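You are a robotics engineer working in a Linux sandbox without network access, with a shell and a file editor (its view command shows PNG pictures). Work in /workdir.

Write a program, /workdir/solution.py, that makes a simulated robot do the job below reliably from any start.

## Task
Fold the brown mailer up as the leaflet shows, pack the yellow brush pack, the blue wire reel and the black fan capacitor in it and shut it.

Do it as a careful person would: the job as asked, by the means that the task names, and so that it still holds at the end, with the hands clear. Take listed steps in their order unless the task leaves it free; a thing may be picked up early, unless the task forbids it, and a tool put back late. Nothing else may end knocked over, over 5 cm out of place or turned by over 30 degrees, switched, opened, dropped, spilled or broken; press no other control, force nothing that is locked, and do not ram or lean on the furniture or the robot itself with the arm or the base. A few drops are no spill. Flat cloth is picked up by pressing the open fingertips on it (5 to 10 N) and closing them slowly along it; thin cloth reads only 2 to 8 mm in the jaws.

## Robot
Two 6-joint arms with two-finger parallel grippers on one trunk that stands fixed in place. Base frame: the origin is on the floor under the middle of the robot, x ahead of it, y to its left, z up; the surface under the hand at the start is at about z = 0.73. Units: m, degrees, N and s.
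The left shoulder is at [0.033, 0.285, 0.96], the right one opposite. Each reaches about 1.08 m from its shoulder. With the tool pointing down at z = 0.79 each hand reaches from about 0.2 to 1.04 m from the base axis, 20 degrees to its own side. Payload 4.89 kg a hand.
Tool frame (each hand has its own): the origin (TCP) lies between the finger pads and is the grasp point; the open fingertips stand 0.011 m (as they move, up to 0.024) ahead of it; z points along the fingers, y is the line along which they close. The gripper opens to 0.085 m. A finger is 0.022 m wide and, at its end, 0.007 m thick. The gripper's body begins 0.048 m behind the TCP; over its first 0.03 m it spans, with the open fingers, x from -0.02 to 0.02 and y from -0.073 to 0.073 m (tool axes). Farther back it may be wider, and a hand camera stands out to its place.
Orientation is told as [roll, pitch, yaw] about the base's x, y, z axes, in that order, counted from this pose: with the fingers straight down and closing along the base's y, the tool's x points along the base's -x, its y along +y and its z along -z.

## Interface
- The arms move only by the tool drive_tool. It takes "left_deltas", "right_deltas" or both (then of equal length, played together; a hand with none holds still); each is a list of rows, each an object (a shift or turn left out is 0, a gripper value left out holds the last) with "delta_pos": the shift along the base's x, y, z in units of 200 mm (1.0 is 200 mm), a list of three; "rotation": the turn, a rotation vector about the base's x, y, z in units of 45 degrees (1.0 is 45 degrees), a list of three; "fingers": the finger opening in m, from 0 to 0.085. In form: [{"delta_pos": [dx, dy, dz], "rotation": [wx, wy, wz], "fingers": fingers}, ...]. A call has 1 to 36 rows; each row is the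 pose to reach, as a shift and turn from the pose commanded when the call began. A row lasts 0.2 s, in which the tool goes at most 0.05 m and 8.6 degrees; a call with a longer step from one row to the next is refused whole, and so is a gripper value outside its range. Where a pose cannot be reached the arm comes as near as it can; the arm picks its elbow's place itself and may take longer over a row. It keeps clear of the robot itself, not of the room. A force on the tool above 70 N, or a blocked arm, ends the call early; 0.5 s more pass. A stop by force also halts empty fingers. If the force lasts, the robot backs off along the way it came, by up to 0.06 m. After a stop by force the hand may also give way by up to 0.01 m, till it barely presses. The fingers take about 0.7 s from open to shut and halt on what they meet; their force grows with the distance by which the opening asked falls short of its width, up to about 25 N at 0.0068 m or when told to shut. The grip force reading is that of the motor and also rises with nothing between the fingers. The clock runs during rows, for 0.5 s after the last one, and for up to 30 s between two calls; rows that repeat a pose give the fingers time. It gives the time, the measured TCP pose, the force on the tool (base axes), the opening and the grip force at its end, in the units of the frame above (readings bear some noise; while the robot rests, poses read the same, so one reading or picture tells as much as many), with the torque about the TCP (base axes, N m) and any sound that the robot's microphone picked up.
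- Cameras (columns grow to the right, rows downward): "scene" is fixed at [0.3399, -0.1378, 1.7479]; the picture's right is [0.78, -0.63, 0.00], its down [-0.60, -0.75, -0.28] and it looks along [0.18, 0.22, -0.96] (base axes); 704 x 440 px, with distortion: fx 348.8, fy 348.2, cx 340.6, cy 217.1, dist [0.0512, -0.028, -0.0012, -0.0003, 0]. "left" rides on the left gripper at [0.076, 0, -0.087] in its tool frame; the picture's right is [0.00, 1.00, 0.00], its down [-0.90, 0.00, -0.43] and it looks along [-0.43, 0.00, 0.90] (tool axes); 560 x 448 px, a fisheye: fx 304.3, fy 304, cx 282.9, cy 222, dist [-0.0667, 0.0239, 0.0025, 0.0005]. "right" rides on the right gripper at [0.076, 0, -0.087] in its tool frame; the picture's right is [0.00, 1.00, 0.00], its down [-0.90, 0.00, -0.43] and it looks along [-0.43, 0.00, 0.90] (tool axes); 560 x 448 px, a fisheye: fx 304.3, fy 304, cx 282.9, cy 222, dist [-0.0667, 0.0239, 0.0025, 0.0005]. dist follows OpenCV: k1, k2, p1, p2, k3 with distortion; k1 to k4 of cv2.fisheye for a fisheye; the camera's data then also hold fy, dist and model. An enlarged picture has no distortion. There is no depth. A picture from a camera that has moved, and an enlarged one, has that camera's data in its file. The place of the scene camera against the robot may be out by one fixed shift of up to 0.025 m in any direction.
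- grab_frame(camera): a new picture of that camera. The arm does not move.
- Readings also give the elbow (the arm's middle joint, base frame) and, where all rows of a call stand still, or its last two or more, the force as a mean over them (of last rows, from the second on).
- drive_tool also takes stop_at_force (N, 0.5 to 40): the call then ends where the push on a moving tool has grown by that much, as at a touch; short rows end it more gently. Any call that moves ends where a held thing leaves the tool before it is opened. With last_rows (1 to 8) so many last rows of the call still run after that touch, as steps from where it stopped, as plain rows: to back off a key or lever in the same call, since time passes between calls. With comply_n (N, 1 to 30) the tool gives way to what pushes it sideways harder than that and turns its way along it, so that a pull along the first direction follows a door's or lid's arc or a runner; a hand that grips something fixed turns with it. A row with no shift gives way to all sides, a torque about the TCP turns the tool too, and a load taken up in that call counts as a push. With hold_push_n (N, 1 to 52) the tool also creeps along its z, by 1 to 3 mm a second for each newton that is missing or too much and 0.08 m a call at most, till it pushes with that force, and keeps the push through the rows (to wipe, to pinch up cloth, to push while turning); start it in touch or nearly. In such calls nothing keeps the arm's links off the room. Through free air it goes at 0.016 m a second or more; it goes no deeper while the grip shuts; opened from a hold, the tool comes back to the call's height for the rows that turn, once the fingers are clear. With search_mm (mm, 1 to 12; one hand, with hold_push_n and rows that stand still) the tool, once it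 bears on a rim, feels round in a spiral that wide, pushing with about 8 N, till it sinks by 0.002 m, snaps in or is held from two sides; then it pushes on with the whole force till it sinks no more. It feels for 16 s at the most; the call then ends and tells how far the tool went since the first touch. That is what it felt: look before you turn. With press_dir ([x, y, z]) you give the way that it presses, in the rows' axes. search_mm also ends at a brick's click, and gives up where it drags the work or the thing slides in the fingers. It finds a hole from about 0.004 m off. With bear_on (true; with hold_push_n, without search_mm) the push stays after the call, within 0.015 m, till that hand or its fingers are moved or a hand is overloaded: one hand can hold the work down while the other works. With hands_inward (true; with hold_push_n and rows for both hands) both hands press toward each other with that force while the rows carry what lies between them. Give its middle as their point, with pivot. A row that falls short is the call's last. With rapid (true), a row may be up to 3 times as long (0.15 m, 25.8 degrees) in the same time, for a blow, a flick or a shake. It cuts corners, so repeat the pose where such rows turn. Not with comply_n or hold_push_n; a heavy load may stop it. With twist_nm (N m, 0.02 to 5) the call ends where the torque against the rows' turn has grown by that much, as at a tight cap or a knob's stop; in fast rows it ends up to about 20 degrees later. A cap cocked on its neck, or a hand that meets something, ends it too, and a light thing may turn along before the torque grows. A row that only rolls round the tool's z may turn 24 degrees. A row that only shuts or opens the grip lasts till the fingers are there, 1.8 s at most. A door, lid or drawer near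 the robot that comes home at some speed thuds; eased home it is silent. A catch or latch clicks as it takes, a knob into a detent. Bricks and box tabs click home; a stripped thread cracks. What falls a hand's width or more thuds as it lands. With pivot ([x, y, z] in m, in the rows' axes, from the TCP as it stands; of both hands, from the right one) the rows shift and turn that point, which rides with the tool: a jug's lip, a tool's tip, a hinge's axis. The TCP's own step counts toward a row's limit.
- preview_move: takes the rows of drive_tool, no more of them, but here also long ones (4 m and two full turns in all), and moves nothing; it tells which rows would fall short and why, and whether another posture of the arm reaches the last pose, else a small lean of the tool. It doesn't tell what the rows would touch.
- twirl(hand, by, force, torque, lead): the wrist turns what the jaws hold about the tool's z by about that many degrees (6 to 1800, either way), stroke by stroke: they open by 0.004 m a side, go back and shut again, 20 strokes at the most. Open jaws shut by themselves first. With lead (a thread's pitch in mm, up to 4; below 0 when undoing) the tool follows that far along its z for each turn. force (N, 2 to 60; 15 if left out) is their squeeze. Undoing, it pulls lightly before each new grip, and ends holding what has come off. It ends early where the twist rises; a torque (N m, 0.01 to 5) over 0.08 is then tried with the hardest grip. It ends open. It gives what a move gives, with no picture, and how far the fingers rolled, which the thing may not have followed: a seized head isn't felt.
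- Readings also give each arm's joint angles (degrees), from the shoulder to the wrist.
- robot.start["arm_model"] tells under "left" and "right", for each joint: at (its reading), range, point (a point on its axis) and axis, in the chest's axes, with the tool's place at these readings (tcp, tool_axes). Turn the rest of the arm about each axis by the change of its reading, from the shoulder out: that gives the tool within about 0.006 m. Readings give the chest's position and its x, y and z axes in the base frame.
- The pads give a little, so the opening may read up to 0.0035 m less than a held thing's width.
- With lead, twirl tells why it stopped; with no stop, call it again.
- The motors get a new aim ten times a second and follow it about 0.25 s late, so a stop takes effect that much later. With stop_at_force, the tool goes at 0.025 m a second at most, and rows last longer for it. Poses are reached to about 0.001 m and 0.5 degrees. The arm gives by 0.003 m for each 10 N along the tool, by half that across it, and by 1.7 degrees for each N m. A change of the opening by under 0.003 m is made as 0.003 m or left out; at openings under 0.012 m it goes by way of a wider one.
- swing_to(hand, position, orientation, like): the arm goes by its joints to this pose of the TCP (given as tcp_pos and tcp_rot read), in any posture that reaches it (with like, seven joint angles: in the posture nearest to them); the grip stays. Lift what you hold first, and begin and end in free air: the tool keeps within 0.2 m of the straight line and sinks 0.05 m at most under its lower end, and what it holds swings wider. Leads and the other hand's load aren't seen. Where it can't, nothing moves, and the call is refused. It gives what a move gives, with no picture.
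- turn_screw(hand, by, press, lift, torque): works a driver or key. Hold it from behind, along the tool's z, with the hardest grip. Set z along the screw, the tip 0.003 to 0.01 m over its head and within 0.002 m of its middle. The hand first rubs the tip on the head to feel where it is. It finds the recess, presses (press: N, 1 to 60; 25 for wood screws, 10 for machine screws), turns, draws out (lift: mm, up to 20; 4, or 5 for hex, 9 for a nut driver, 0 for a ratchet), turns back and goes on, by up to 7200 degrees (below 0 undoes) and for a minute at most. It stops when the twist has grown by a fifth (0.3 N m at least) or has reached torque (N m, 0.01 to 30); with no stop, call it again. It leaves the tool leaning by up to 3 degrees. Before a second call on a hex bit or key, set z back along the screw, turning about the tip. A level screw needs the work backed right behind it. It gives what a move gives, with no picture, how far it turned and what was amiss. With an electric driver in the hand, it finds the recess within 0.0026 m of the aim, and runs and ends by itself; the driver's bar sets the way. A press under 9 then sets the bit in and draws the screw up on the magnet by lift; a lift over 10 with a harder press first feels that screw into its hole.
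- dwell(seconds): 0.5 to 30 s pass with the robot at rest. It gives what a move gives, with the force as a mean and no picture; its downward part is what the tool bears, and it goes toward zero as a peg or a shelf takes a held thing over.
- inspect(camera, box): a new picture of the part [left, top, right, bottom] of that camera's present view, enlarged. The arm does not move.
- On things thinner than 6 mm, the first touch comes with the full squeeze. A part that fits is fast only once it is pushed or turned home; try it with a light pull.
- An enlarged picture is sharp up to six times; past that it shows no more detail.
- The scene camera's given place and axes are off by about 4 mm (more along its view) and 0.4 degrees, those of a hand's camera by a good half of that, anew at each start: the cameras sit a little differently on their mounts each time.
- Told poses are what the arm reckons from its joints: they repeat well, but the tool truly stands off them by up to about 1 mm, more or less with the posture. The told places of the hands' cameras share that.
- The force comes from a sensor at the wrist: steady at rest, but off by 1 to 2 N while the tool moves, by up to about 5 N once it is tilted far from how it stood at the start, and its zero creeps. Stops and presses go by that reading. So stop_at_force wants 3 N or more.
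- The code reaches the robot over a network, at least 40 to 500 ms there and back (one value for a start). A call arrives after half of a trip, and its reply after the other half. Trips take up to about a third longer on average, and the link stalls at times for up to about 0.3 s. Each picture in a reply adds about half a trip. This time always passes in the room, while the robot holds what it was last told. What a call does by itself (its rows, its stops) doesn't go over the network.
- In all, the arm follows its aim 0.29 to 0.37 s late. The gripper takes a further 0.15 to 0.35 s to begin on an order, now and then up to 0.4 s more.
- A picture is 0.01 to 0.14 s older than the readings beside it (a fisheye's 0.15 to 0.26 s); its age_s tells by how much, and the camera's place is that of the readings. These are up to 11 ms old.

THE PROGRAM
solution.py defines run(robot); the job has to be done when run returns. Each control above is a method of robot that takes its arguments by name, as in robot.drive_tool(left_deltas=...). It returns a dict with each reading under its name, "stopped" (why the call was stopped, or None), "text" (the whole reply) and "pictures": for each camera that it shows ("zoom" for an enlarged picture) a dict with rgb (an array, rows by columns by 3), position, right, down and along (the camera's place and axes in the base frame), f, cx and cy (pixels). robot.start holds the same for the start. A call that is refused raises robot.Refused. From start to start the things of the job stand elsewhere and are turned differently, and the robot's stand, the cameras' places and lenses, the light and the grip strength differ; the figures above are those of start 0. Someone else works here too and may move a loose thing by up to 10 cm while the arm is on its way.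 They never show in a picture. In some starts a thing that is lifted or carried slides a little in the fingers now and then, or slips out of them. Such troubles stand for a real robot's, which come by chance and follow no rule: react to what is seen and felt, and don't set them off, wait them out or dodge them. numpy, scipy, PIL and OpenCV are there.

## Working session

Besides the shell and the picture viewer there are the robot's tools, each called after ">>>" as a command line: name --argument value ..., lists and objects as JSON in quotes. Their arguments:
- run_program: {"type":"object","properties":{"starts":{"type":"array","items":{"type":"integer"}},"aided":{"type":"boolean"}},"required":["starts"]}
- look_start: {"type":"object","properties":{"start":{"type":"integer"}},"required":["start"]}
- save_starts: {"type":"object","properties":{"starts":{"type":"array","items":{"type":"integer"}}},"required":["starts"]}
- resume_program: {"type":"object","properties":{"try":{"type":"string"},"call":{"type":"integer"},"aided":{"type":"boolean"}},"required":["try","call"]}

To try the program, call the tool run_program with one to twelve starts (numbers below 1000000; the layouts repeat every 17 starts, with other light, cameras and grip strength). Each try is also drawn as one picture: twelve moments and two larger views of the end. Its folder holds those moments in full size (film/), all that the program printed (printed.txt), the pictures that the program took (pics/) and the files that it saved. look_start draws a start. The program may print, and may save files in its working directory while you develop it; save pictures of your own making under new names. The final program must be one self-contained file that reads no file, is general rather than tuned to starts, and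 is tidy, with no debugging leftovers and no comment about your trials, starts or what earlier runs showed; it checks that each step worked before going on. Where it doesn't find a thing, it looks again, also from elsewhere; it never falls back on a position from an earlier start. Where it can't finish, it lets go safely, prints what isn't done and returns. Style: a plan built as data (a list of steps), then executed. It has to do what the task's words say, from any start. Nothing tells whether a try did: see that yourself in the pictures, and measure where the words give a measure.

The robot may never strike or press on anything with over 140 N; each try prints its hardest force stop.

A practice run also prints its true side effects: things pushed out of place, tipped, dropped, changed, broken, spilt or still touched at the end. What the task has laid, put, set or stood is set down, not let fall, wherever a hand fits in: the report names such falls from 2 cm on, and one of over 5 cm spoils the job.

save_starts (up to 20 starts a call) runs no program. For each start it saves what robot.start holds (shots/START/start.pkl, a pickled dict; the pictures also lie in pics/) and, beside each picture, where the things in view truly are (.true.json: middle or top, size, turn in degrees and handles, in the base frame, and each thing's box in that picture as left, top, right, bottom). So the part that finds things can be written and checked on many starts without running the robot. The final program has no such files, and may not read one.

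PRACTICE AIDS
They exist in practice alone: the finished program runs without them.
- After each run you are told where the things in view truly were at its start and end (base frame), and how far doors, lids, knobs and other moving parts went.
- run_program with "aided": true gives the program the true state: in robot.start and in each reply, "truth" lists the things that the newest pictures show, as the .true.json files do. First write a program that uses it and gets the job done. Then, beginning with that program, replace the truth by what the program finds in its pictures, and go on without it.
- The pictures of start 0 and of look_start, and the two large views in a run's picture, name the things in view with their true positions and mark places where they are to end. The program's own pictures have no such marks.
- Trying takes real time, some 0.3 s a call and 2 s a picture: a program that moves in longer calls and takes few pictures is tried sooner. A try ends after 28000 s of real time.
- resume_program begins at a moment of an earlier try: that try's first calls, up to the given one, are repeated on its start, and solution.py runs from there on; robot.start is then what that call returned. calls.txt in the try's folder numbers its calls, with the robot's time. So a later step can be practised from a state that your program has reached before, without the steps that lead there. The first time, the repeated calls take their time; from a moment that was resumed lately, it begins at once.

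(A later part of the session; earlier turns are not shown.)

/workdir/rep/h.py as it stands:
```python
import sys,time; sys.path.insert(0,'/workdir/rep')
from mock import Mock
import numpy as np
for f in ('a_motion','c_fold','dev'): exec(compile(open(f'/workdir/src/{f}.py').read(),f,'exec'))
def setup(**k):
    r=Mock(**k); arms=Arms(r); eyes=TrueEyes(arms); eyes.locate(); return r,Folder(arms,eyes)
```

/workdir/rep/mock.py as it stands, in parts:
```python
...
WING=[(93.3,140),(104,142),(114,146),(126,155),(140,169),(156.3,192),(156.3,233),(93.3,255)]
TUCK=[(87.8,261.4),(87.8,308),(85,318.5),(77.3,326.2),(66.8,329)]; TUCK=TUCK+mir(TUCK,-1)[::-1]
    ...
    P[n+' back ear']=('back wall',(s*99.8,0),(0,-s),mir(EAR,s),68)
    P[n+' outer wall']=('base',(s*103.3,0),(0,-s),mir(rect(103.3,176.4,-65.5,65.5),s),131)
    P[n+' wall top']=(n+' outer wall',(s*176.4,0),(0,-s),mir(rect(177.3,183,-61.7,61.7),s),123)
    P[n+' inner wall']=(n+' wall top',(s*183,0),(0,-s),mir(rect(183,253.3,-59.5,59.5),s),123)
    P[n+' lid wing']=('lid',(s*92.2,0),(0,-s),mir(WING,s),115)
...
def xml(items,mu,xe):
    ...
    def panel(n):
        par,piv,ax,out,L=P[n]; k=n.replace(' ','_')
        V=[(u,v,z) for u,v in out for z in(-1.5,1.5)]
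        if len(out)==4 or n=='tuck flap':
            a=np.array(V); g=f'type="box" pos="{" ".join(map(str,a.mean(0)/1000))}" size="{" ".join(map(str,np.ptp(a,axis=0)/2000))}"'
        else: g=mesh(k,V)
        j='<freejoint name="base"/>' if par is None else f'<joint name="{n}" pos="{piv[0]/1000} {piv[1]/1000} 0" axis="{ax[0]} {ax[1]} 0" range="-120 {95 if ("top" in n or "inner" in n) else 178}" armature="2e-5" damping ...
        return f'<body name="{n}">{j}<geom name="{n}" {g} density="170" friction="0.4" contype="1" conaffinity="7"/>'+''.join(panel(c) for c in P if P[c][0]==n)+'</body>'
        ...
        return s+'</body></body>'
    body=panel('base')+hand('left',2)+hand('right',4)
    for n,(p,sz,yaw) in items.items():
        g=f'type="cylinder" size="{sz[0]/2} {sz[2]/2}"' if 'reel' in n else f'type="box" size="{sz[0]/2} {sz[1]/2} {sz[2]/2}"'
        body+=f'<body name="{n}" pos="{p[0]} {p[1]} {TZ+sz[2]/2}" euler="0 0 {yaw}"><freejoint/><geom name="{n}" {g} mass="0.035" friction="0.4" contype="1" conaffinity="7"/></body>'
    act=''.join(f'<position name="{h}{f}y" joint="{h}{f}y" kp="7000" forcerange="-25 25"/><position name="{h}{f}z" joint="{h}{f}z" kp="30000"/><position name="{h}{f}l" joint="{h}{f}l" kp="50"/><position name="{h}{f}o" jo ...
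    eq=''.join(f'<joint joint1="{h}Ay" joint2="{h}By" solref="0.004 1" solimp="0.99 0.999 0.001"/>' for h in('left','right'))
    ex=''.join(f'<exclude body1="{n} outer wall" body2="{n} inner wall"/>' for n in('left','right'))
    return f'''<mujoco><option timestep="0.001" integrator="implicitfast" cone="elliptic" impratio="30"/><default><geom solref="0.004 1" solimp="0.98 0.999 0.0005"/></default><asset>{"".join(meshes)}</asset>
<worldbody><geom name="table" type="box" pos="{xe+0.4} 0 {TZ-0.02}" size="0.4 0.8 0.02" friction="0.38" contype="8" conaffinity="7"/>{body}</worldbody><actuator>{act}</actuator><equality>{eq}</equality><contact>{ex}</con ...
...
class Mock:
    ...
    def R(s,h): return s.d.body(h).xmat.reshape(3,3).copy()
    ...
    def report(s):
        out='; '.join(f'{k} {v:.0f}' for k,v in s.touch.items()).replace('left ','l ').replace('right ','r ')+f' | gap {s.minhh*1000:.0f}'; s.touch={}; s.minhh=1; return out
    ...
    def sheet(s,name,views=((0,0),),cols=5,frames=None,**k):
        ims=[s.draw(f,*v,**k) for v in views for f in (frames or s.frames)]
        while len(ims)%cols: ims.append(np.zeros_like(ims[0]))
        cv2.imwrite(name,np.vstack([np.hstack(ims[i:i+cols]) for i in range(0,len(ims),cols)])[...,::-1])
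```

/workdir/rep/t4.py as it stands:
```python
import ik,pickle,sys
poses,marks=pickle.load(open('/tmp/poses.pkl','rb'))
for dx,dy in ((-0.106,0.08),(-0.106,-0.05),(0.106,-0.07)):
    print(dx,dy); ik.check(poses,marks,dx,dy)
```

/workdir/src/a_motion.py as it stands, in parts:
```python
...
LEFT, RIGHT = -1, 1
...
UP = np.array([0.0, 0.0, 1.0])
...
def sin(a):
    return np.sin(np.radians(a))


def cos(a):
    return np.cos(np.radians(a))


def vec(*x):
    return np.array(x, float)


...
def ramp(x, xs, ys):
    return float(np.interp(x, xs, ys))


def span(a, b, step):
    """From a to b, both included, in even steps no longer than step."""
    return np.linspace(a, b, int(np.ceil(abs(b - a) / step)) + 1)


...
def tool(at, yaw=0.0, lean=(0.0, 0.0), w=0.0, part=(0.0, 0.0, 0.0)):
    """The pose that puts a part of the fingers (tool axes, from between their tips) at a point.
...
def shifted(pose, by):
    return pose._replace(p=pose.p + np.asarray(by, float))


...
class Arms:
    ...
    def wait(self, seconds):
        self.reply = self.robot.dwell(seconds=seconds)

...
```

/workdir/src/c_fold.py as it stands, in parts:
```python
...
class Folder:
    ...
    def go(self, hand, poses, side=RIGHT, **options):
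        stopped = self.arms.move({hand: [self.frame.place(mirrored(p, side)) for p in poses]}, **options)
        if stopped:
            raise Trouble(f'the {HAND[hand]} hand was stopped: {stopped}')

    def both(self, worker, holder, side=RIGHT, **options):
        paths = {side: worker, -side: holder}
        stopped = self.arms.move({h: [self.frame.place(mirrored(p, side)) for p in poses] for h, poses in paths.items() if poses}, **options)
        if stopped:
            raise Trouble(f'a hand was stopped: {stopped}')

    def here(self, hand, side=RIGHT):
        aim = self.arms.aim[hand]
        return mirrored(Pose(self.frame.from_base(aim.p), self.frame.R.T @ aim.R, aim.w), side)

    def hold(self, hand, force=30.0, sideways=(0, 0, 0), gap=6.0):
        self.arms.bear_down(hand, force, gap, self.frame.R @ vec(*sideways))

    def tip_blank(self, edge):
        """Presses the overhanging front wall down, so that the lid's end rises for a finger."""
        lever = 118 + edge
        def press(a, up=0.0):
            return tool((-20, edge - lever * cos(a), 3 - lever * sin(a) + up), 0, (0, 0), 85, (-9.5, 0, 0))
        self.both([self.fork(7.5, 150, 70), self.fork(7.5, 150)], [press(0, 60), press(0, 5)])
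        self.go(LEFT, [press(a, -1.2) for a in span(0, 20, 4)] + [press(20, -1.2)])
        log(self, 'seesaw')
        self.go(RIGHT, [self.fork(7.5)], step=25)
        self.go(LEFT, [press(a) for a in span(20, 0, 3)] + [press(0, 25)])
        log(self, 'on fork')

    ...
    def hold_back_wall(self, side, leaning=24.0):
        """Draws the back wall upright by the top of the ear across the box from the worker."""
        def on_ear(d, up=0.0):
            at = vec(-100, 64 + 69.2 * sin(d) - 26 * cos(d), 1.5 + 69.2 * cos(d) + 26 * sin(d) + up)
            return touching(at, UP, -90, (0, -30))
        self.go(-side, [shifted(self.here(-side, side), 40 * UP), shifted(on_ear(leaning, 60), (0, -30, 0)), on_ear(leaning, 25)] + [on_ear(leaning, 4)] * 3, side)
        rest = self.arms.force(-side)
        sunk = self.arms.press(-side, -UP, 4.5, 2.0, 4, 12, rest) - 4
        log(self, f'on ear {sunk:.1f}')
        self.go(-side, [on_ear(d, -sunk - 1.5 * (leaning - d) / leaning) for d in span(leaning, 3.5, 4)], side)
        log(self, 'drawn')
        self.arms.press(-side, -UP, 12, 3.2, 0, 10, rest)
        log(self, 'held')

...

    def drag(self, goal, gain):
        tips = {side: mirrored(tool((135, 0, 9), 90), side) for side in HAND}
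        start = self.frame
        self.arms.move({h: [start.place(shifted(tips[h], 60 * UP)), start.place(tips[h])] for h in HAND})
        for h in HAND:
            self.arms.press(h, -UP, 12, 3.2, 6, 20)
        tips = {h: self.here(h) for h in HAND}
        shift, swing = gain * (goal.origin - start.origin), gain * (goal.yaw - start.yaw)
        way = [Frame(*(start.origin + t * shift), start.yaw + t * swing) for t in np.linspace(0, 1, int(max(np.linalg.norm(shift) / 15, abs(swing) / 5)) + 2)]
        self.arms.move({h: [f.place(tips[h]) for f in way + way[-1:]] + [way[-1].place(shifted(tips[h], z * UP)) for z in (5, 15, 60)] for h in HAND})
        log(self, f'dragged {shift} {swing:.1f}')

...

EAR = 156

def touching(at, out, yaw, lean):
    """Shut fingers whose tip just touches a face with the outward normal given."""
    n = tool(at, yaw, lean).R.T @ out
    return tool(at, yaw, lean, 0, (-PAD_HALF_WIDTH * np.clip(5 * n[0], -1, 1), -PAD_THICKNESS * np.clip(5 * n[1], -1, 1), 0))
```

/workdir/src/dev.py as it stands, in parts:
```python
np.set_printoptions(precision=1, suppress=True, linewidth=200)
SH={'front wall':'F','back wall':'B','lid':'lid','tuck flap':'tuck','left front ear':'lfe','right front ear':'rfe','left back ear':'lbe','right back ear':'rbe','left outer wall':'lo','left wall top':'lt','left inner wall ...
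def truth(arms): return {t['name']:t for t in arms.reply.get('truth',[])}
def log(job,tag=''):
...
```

View /workdir/m1.png

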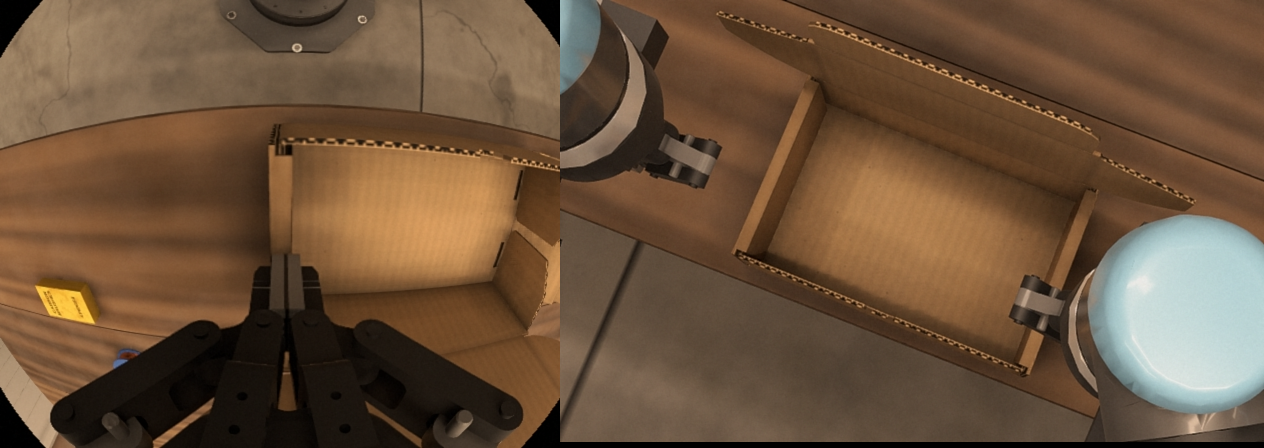

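```bash
cd /workdir && sed -i 's/range="-120 {95 if ("top" in n or "inner" in n) else 178}"/range="-120 {125 if ("top" in n or "inner" in n) else 178}"/' rep/mock.py && python - <<'EOF'
s=open('/workdir/src/c_fold.py').read()
a=s.index('    def drag(self')
s=s[:a]+'''    def hold_side_wall(self, side, force=36.0):
        """One fingertip on the top of this side's wall, clear of where the lid comes down."""
        on_top = tool((101.5, -6, 76), 0, (42, 0), 85, (0, 42.5, 0))
        self.go(side, [shifted(on_top, (50, -15, 60)), shifted(on_top, (5, 0, 15))] + [shifted(on_top, 4 * UP)] * 3, side)
        self.hold(side, force, gap=4)

    def leave_side_wall(self, side):
        pose = self.here(side, side)
        self.go(side, [shifted(pose, (0, 0, 14)), shifted(pose, (20, 0, 30)), shifted(pose, (90, -15, 70))], side)

    def wing(self, side):
        def behind(a):
            along, out = vec(cos(a), -sin(a), 0), vec(sin(a), cos(a), 0)
            give = ramp(a, [-30, 0, 40, 90, 130, 160], [0, 0, -8, 0, 6, 9])
            lean = ramp(a, [0, 45, 90, 130, 160], [55, 55, 45, 30, 15]), ramp(a, [0, 45, 90, 130, 160], [12, 0, -15, -32, -38])
            return touching(vec(92.2, 64 + give, 142) + 51 * along + 1.5 * out, out, 0, lean)
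        self.go(side, [shifted(behind(-25), (70, -70, 10)), shifted(behind(-25), (40, 0, 0)), behind(-25)], side)
        for a0, a1 in ((-25, 45), (45, 100), (100, WING)):
            self.go(side, [behind(a) for a in span(a0, a1, 10)], side)
            log(self, f'wing {a1}')
        self.arms.wait(5)
        self.go(side, [behind(a) for a in span(WING, 75, 12)] + [shifted(behind(75), (70, -20, 0))], side)
        log(self, 'wing free')

    def tuck(self, side):
        def pinch(a, w, out=0.0):
            return tool(vec(0, 64 + ramp(a, [0, 60], [0, 12]), 198.5) + (34 + out) * vec(0, -sin(a), cos(a)), 90, (0, -a), w)
        self.go(side, [tool((200, -20, 290), 45, (15, 0), 70), pinch(0, 70, 60), pinch(0, 70)], side)
        self.go(side, [pinch(0, w) for w in (50, 30, 10, 0, 0, 0)], side)
        log(self, 'tuck pinched')
        self.go(side, [pinch(a, 0) for a in span(0, TUCK, 7)], side)
        log(self, 'tuck over')
        self.arms.wait(3)
        self.go(side, [pinch(a, 0) for a in span(TUCK, 52, 8)] + [pinch(52, 50)] * 4 + [pinch(52, 50, 60)], side)
        log(self, 'tuck free')

    def shut_lid(self, side):
        def lid(a, r):
            return vec(0, 64, 74.6) + r * vec(0, -cos(a), sin(a)) + 1.5 * vec(0, sin(a), cos(a))
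        def pushing(a):
            return touching(lid(a, 100), vec(0, sin(a), cos(a)), 90, (ramp(a, [30, 90], [10, 35]), ramp(a, [20, 90], [0, 36])))
        def vee(a, t, up=0.0):
            back = lid(a, 124.3 - 40)
            front = lid(a, 124.3) - 1.5 * vec(0, sin(a), cos(a)) + 38 * vec(0, -cos(a - t), sin(a - t)) + 1.5 * vec(0, sin(a - t), cos(a - t))
            lean = np.degrees(np.arctan2(front[2] - back[2], back[1] - front[1]))
            return tool((back + front) / 2 + up * UP, 90, (0, lean), np.linalg.norm(back - front))
        self.go(side, [tool((60, -40, 310), 90, (10, -10)), tool((60, 100, 300), 90, (25, 20)), shifted(pushing(100), (0, 10, 20)), pushing(100)], side)
        log(self, 'behind lid')
        for a0, a1 in ((100, 70), (70, 50), (50, 8)):
            self.go(side, [pushing(a) for a in span(a0, a1, 6)], side)
            log(self, f'lid {a1}')
        self.arms.wait(5)
        self.go(side, [pushing(a) for a in span(8, 62, 9)] + [shifted(pushing(62), 30 * UP)], side)
        log(self, 'lid free')
        self.go(side, [vee(48, 55, 50), vee(48, 55)], side)
        log(self, 'vee')
        self.go(side, [vee(48 - (t - 55) / 7, t) for t in span(55, 112, 5)] + [vee(40, 112)] * 3, side)
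        log(self, 'vee shut')
        self.go(side, [vee(a, 112) for a in span(40, 25, 3)], side)
        log(self, 'entered')
        last = vee(25, 112)
        lean = np.degrees(np.arcsin(-last.R[1, 2]))
        def pressing(a, w, lean):
            return tool(lid(a, 84.3), 90, (0, lean), w, (0, -w / 2, 0))
        self.go(side, [pressing(25, last.w + (85 - last.w) * k, lean * (1 - k) + 22 * k) for k in span(0, 1, 0.125)], side)
        log(self, 'let go')
        self.go(side, [pressing(a, 85, ramp(a, [0, 25], [10, 22])) for a in span(25, 0, 3)], side)
        log(self, 'down')
        self.arms.wait(5)
        self.go(side, [shifted(pressing(0, 85, 10), z * UP) for z in (5, 10, 20, 40, 100)], side)
        log(self, 'shut')

'''+s[a:]
s=s.replace("EAR = 156","EAR, WING, TUCK = 156, 160, 98")
open('/workdir/src/c_fold.py','w').write(s)
EOF
cat > rep/t7.py <<'EOF'
from h import *
import pickle
FO={'front wall':139,'back wall':138,'left front ear':154,'right front ear':154,'left back ear':154,'right back ear':154}
AN={'front wall':89,'back wall':89,'left front ear':90,'right front ear':90,'left back ear':90,'right back ear':90}
for s_ in('left','right'):
    for k in('outer wall','wall top','inner wall'): AN[f'{s_} {k}']=90; FO[f'{s_} {k}']=95
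r,J=setup(c=(0.53,0.0),yaw=-90,folds=FO,angles=AN,mu=0.8)
for k in list(SH):
    if SH[k] in('lfe','rfe','lbe','rbe','lo','lt','li','ro','rt','ri'): del SH[k]
J.both([tool((230,-30,160),0,(42,0),0)],[tool((-230,-30,160),0,(-42,0),85)])
r.report(); log(J,'start')
try:
    J.hold_side_wall(LEFT); J.wing(RIGHT); J.hold_side_wall(RIGHT); J.leave_side_wall(LEFT); J.wing(LEFT)
    J.hold_side_wall(LEFT); J.leave_side_wall(RIGHT); J.tuck(RIGHT); J.shut_lid(RIGHT)
    J.leave_side_wall(LEFT); log(J,'end')
except Trouble as e: print(e); log(J,'fail')
r.sheet('/workdir/m1.png',views=((90,8),),cols=6,size=260,span=0.45,at=(0.0,0.0,0.16))
pickle.dump((r.poses,r.marks),open('/tmp/poses.pkl','wb'))
EOF
cd rep && python t7.py | cut -c1-300 && python t4.py
```

```text
2 start: F=85 B=85 | 530 0 731 -90.0 t0 L[0. -0. -0.] R[-0. 0. 0.]
        | gap 1000
12 wing 45: F=85 B=91 lid=10 rw=35 | 530 0 732 -90.1 t1 L[-2.5 -0.1 32.7] R[2.6 2.3 0.5]
       l back ear / l wall top 2; r back ear / r wall top 1; l front ear / l wall top 1; r front ear / r wall top 0; l padB / l wall top 17; l front ear / l outer wall 3; l back ear / l outer wall 4; l back ear / l inner wall 0; r lid wing / r padwB 4; back wall / l wall top 1; back wall / r wall to
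14 wing 100: F=85 B=91 lid=9 rw=99 | 530 0 732 -90.2 t1 L[-2.8 -0.2 32.8] R[3.9 1.4 1.6]
       l front ear / l outer wall 1; l front ear / l wall top 1; back wall / l wall top 1; back wall / r wall top 1; r lid wing / r padA 4; l back ear / l outer wall 1; l padB / l wall top 17; l back ear / l inner wall 1; l front ear / l inner wall 0 | gap 100
16 wing 160: F=85 B=85 lid=-5 rw=149 | 530 0 732 -90.2 t1 L[-2.2 -0.1 32.7] R[1.6 -1.3 0. ]
       l front ear / l outer wall 1; l front ear / l wall top 2; back wall / l wall top 1; back wall / r wall top 1; r lid wing / r padA 4; l back ear / l outer wall 3; l back ear / l inner wall 1; l padB / l wall top 17; l back ear / l wall top 4; r back ear / r wall top 1 | gap 100
24 wing free: F=85 B=85 rw=88 | 530 0 731 -89.9 t0 L[-0.7 0. 32.3] R[0. 0. -0.]
       l front ear / l outer wall 1; l front ear / l wall top 1; r lid wing / r padA 2; l back ear / l outer wall 1; l back ear / l wall top 5; r back ear / r wall top 2; l padB / l wall top 17 | gap 100
36 wing 45: F=85 B=91 lid=11 lw=35 rw=84 | 530 0 732 -89.8 t1 L[-2.5 2.3 0.5] R[2.4 -0.1 32.7]
       l front ear / l wall top 1; l back ear / l wall top 1; l padB / l wall top 16; l front ear / l outer wall 1; l back ear / l outer wall 0; r padA / r wall top 17; r back ear / r outer wall 4; r front ear / r outer wall 3; r front ear / r wall top 1; r back ear / r wall top 1; l back ear / l in
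38 wing 100: F=85 B=91 lid=9 lw=99 rw=83 | 530 0 732 -89.7 t1 L[-4.  1.4 1.6] R[3. -0.1 32.8]
       r front ear / r outer wall 1; r front ear / r wall top 1; back wall / l wall top 1; back wall / r wall top 1; l lid wing / l padB 4; r back ear / r outer wall 1; r padA / r wall top 17; r back ear / r inner wall 0 | gap 100
39 wing 160: F=85 B=85 lid=-5 lw=148 rw=83 | 530 0 731 -89.8 t0 L[-1.5 -1.3 -0. ] R[2.1 0. 32.6]
       r front ear / r outer wall 1; r front ear / r wall top 1; back wall / l wall top 1; back wall / r wall top 1; l lid wing / l padB 4; r back ear / r outer wall 1; r padA / r wall top 17; r back ear / r inner wall 1; r back ear / r wall top 4; l back ear / l wall top 1 | gap 100
47 wing free: F=85 B=85 lw=88 rw=82 | 531 0 731 -90.0 t0 L[-0. 0. -0.] R[1.2 0.1 32.4]
       r front ear / r outer wall 1; r front ear / r wall top 1; l lid wing / l padB 2; l back ear / l wall top 3; r back ear / r outer wall 2; r back ear / r wall top 6; r padA / r wall top 17 | gap 100
60 tuck pinched: F=85 B=89 lid=2 tuck=-1 lw=83 rw=81 | 531 0 731 -90.0 t0 L[-1.2 -0. 32.4] R[0. 0.3 0.4]
       r front ear / r wall top 1; r back ear / r wall top 2; r padA / r wall top 16; r front ear / r outer wall 0; r back ear / r outer wall 1; l padB / l wall top 17; l front ear / l outer wall 3; l back ear / l outer wall 4; l front ear / l wall top 1; l back ear / l wall top 1; r back ear / r in
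64 tuck over: F=85 B=85 lid=3 tuck=100 lw=83 rw=81 | 531 0 731 -89.9 t0 L[-1.3 0.2 32.4] R[-0.1 -0.8 0.4]
       l front ear / l wall top 1; r padA / tuck flap 7; r padwA / tuck flap 1; r padB / tuck flap 7; r padwB / tuck flap 1; l padB / l wall top 16; l back ear / l outer wall 1; l back ear / l inner wall 0; l front ear / l outer wall 1; l back ear / l wall top 2 | gap 80
70 tuck free: F=85 B=85 lid=1 tuck=54 lw=82 rw=81 | 531 0 731 -89.9 t0 L[-1.3 0.1 32.4] R[-0. 0. 0.]
       l front ear / l wall top 1; r padA / tuck flap 6; r padwA / tuck flap 1; r padB / tuck flap 6; r padwB / tuck flap 1; l back ear / l wall top 1; l padB / l wall top 16; l front ear / l outer wall 0; l back ear / l outer wall 1 | gap 0
73 behind lid: F=85 B=85 lid=1 tuck=53 lw=81 rw=81 | 531 0 731 -89.9 t0 L[-1.1 0.1 32.4] R[-0. 0. -0.]
       l front ear / l wall top 2; l back ear / l outer wall 1; l padB / l wall top 17; l front ear / l outer wall 1; l back ear / l wall top 1; l back ear / l inner wall 0; l front ear / l inner wall 0 | gap 100
75 lid 70: F=85 B=91 lid=18 tuck=52 lw=84 rw=81 | 531 0 731 -89.9 t0 L[-1.9 -0.1 32.5] R[0.9 2.8 1.7]
       l front ear / l wall top 2; l front ear / l inner wall 0; l back ear / l inner wall 1; l padB / l wall top 17; l front ear / l outer wall 1; l back ear / l outer wall 2; l back ear / l wall top 2; lid / r followerA 1; back wall / l wall top 1; back wall / r wall top 1; lid / r padA 4; l follo
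76 lid 50: F=85 B=91 lid=21 tuck=54 lw=85 rw=81 | 512 -1 731 -98.2 t0 L[-1.8 -10.  32.4] R[8.8 22. 35.1]
       l front ear / l outer wall 1; l front ear / l wall top 1; back wall / l wall top 3; back wall / r wall top 3; lid / r padA 35; r lid wing / r wall top 189; l back ear / l outer wall 1; l back ear / l inner wall 0; l padB / l wall top 19; r front ear / r wall top 33; r front ear / r inner wall
the right hand was stopped: overload
77 fail: F=85 B=91 lid=24 tuck=53 lw=86 rw=88 | 507 -2 731 -100.4 t0 L[1.5 -11.4 31.4] R[10.9 24.8 39.3]
       r front ear / r outer wall 2; r front ear / r wall top 30; r front ear / r inner wall 5; back wall / l wall top 4; back wall / r wall top 4; lid / r padA 14; lid / r followerA 60; r lid wing / r wall top 271; r back ear / r outer wall 1; r back ear / r inner wall 6; l padB / l wall top 30; r 
-0.106 0.08
wing 100         arms 397 | l err0 elb 137..153 j5 40..46 j6 -34..-6 step12 body174 z233 | r err0 elb 139..139 j5 49..49 j6 12..12 step0 body149 z144
wing 160         arms 313 | l err0 elb 147..155 j5 46..88 j6 -6..20 step14 body141 z254 | r err0 elb 139..139 j5 49..49 j6 12..12 step0 body149 z144
wing free        arms 313 | l err0 elb 146..155 j5 41..88 j6 -40..20 step14 body143 z248 | r err0 elb 139..139 j5 49..49 j6 12..12 step0 body149 z144
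tuck over        arms 232 | l err0 elb 147..147 j5 50..50 j6 -22..-22 step0 body153 z144 | r err0 elb 84..114 j5 90..149 j6 -103..-47 step15 body-10 z61
tuck free        arms 232 | l err0 elb 147..147 j5 50..50 j6 -22..-22 step0 body153 z144 | r err0 elb 94..114 j5 129..149 j6 -103..-46 step16 body-10 z61
-0.106 -0.05
wing 160         arms 313 | l err0 elb 141..141 j5 48..48 j6 6..6 step0 body152 z144 | r err0 elb 144..153 j5 48..92 j6 2..23 step12 body139 z254
wing free        arms 313 | l err0 elb 141..141 j5 48..48 j6 6..6 step0 body152 z144 | r err0 elb 144..153 j5 41..92 j6 -33..23 step13 body141 z248
tuck over        arms 232 | l err0 elb 141..141 j5 48..48 j6 6..6 step0 body152 z144 | r err30 elb 100..133 j5 90..140 j6 -99..-58 step15 body-10 z59
tuck free        arms 232 | l err0 elb 141..141 j5 48..48 j6 6..6 step0 body152 z144 | r err30 elb 117..133 j5 122..140 j6 -99..-56 step16 body-10 z59
0.106 -0.07
```

View /workdir/m1.png

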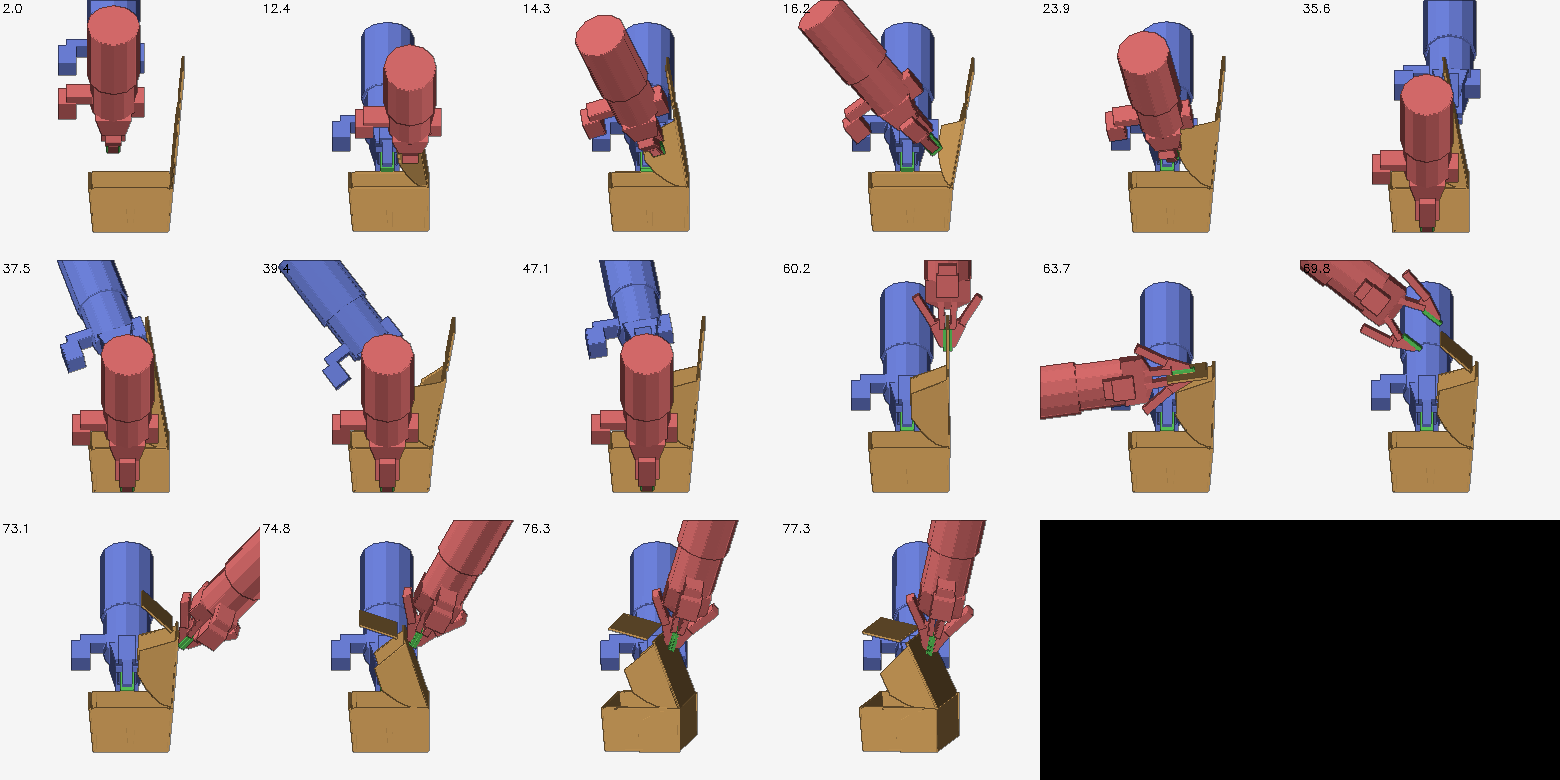

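```bash
cd /workdir && sed -i 's/impratio="30"/impratio="30" noslip_iterations="3"/' rep/mock.py && python - <<'EOF'
s=open('/workdir/src/c_fold.py').read()
s=s.replace("give = ramp(a, [-30, 0, 40, 90, 130, 160], [0, 0, -8, 0, 6, 9])","give = ramp(a, [-30, 0, 40, 90, 130, 160], [0, 0, -12, -4, 10, 17])")
s=s.replace("64 + ramp(a, [0, 60], [0, 12]), 198.5)","64 + ramp(a, [0, 60], [0, 30]), ramp(a, [0, 30, 60], [198.5, 198, 195.5]))")
s=s.replace("EAR, WING, TUCK = 156, 160, 98","EAR, WING, TUCK = 156, 164, 84")
s=s.replace("span(TUCK, 52, 8)] + [pinch(52, 50)] * 4 + [pinch(52, 50, 60)]","span(TUCK, 44, 8)] + [pinch(44, 50)] * 4 + [pinch(44, 50, 60)]")
open('/workdir/src/c_fold.py','w').write(s)
EOF
cd rep && python - <<'EOF'
import re
s=open('t7.py').read()
s=s.replace("r.report(); log","_r=r.report\nr.report=lambda:'; '.join(x for x in _r().split('; ') if not re.search(r'ear /|/ . (front|back) ear|back wall / . wall top',x))\nr.report(); log")
open('t7.py','w').write(s)
EOF
time python t7.py | cut -c1-260
```

```text
2 start: F=85 B=84 | 530 0 731 -90.0 t0 L[0. -0. -0.] R[-0. 0. 0.]
        | gap 1000
13 wing 45: F=85 B=91 lid=12 rw=35 | 529 0 732 -90.5 t1 L[-2.4 0.1 32.6] R[1.9 2.9 0.3]
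       l padB / l wall top 17; r lid wing / r padwB 3; r lid wing / r padwA 4; r lid wing / r padA 4 | gap 100
15 wing 100: F=85 B=91 lid=9 rw=99 | 529 0 732 -90.5 t1 L[-2.3 0. 32.6] R[4. 1.1 2.1]
       r lid wing / r padA 4; l padB / l wall top 17 | gap 100
17 wing 164: F=85 B=85 lid=-5 rw=160 | 529 0 733 -90.5 t1 L[-4. -0.1 32.9] R[2.3 -1.5 0.3]
       r lid wing / r padA 5; l padB / l wall top 17
25 wing free: F=85 B=85 rw=96 | 529 0 731 -90.4 t0 L[-0.9 0. 32.3] R[0. 0. -0.]
       r lid wing / r padA 2; l padB / l wall top 17 | gap 100
38 wing 45: F=85 B=91 lid=12 lw=35 rw=96 | 529 0 732 -90.0 t1 L[-1.8 3.  0.2] R[2.2 0. 32.5]
       l padB / l wall top 16; r padA / r wall top 17; l lid wing / l padwA 3; l lid wing / l padwB 4; l lid wing / l padB 4 | gap 100
39 wing 100: F=85 B=91 lid=9 lw=99 rw=96 | 529 0 732 -90.0 t1 L[-3.9 1.1 2. ] R[2.1 -0. 32.5]
       l lid wing / l padB 4; r padA / r wall top 17 | gap 100
42 wing 164: F=85 B=85 lid=-6 lw=160 rw=96 | 529 0 733 -90.0 t1 L[-2. -1.7 0.1] R[3.6 -0.2 32.8]
       l lid wing / l padB 4; r padA / r wall top 17
49 wing free: F=85 B=85 lw=96 rw=96 | 529 0 731 -90.1 t0 L[-0. 0. -0.] R[0.9 -0. 32.3]
       l lid wing / l padB 2; r padA / r wall top 17 | gap 100
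63 tuck pinched: F=85 B=88 lid=2 lw=96 rw=96 | 529 0 731 -90.0 t0 L[-0.8 -0. 32.3] R[0. 0.2 0.5]
       r padA / r wall top 16; l padB / l wall top 17; r padB / tuck flap 6; r padA / tuck flap 6; r padwA / tuck flap 0; r padwB / tuck flap 0 | gap 100
66 tuck over: F=85 B=85 lid=-5 tuck=95 lw=96 rw=96 | 529 0 731 -90.0 t0 L[-1. -0.3 32.3] R[-0.1 -1.9 1.6]
       r padA / tuck flap 7; r padwA / tuck flap 1; r padB / tuck flap 7; r padwB / tuck flap 1; l padB / l wall top 16
72 tuck free: F=85 B=85 tuck=52 lw=96 rw=96 | 529 0 731 -90.0 t0 L[-1. -0.2 32.3] R[-0. 0. 0.]
       r padA / tuck flap 6; r padwA / tuck flap 1; r padB / tuck flap 6; r padwB / tuck flap 1; l padB / l wall top 16 | gap 92
75 behind lid: F=85 B=85 tuck=51 lw=96 rw=96 | 529 0 731 -90.0 t0 L[-1.  0.1 32.3] R[-0. 0. -0.]
       l padB / l wall top 16 | gap 100
77 lid 70: F=85 B=91 lid=17 tuck=51 lw=96 rw=96 | 529 0 731 -90.1 t0 L[-0.9 0.1 32.3] R[1.2 2.2 2.1]
       l padB / l wall top 16; lid / r followerA 1; lid / r padA 3 | gap 100
79 lid 50: F=85 B=91 lid=38 tuck=51 lw=96 rw=96 | 529 0 731 -90.1 t0 L[-0.9 -0. 32.3] R[0.6 0.7 2.6]
       lid / r padA 3; l padB / l wall top 16
81 lid 8: F=85 B=91 lid=81 tuck=51 lw=96 rw=96 | 529 0 731 -90.1 t0 L[-1. -0.1 32.3] R[0.1 1.4 1.4]
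       lid / r padA 2; l padB / l wall top 16
88 lid free: F=85 B=90 lid=52 tuck=51 lw=96 rw=96 | 528 0 731 -90.1 t0 L[-0.9 -0.7 32.3] R[0. -0. 0.]
       lid / r padA 2; l padB / l wall top 17 | gap 79
89 vee: F=85 B=89 lid=52 tuck=51 lw=96 rw=96 | 528 0 731 -90.0 t0 L[-1. -1.3 32.3] R[-0. 0. -0.]
       l padB / l wall top 17 | gap 99
93 vee shut: F=86 B=84 lid=64 tuck=91 lw=96 rw=96 | 529 0 731 -89.7 t0 L[-1.4 -1.7 32.4] R[0.1 -7.2 4.4]
       l padB / l wall top 17; r padA / tuck flap 6; front wall / tuck flap 1 | gap 0
95 entered: F=91 B=84 lid=79 tuck=80 lw=96 rw=96 | 531 0 731 -89.0 t0 L[-1.5 0.4 32.4] R[2.4 -11.6  7.4]
       front wall / tuck flap 4; r padA / tuck flap 15; l padB / l wall top 17; front wall / l wall top 1; front wall / r wall top 1
97 let go: F=86 B=91 lid=64 tuck=54 lw=96 rw=96 | 531 0 731 -89.0 t0 L[-1.5 0.5 32.4] R[-0.  1.1 0.5]
       front wall / tuck flap 3; front wall / l wall top 1; front wall / r wall top 1; r padA / tuck flap 14; l padB / l wall top 16; lid / r padB 2
100 down: F=86 B=91 lid=90 tuck=40 lw=96 rw=96 | 531 0 731 -89.0 t0 L[-1.5 0.5 32.4] R[0.3 0.8 1.8]
       lid / r padB 6; l padB / l wall top 16; front wall / tuck flap 2 | gap 0
106 shut: F=86 B=90 lid=58 tuck=42 lw=96 rw=96 | 531 0 731 -89.0 t0 L[-1.5 0.4 32.4] R[-0. 0. -0.]
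       lid / r padB 1; l padB / l wall top 16
108 end: F=85 B=89 lid=58 tuck=42 lw=96 rw=96 | 531 1 731 -89.0 t0 L[0. -0. 0.] R[-0. -0. -0.]
       l padB / l wall top 11
real	0m16.489s
user	0m16.643s
sys	0m0.044s
```

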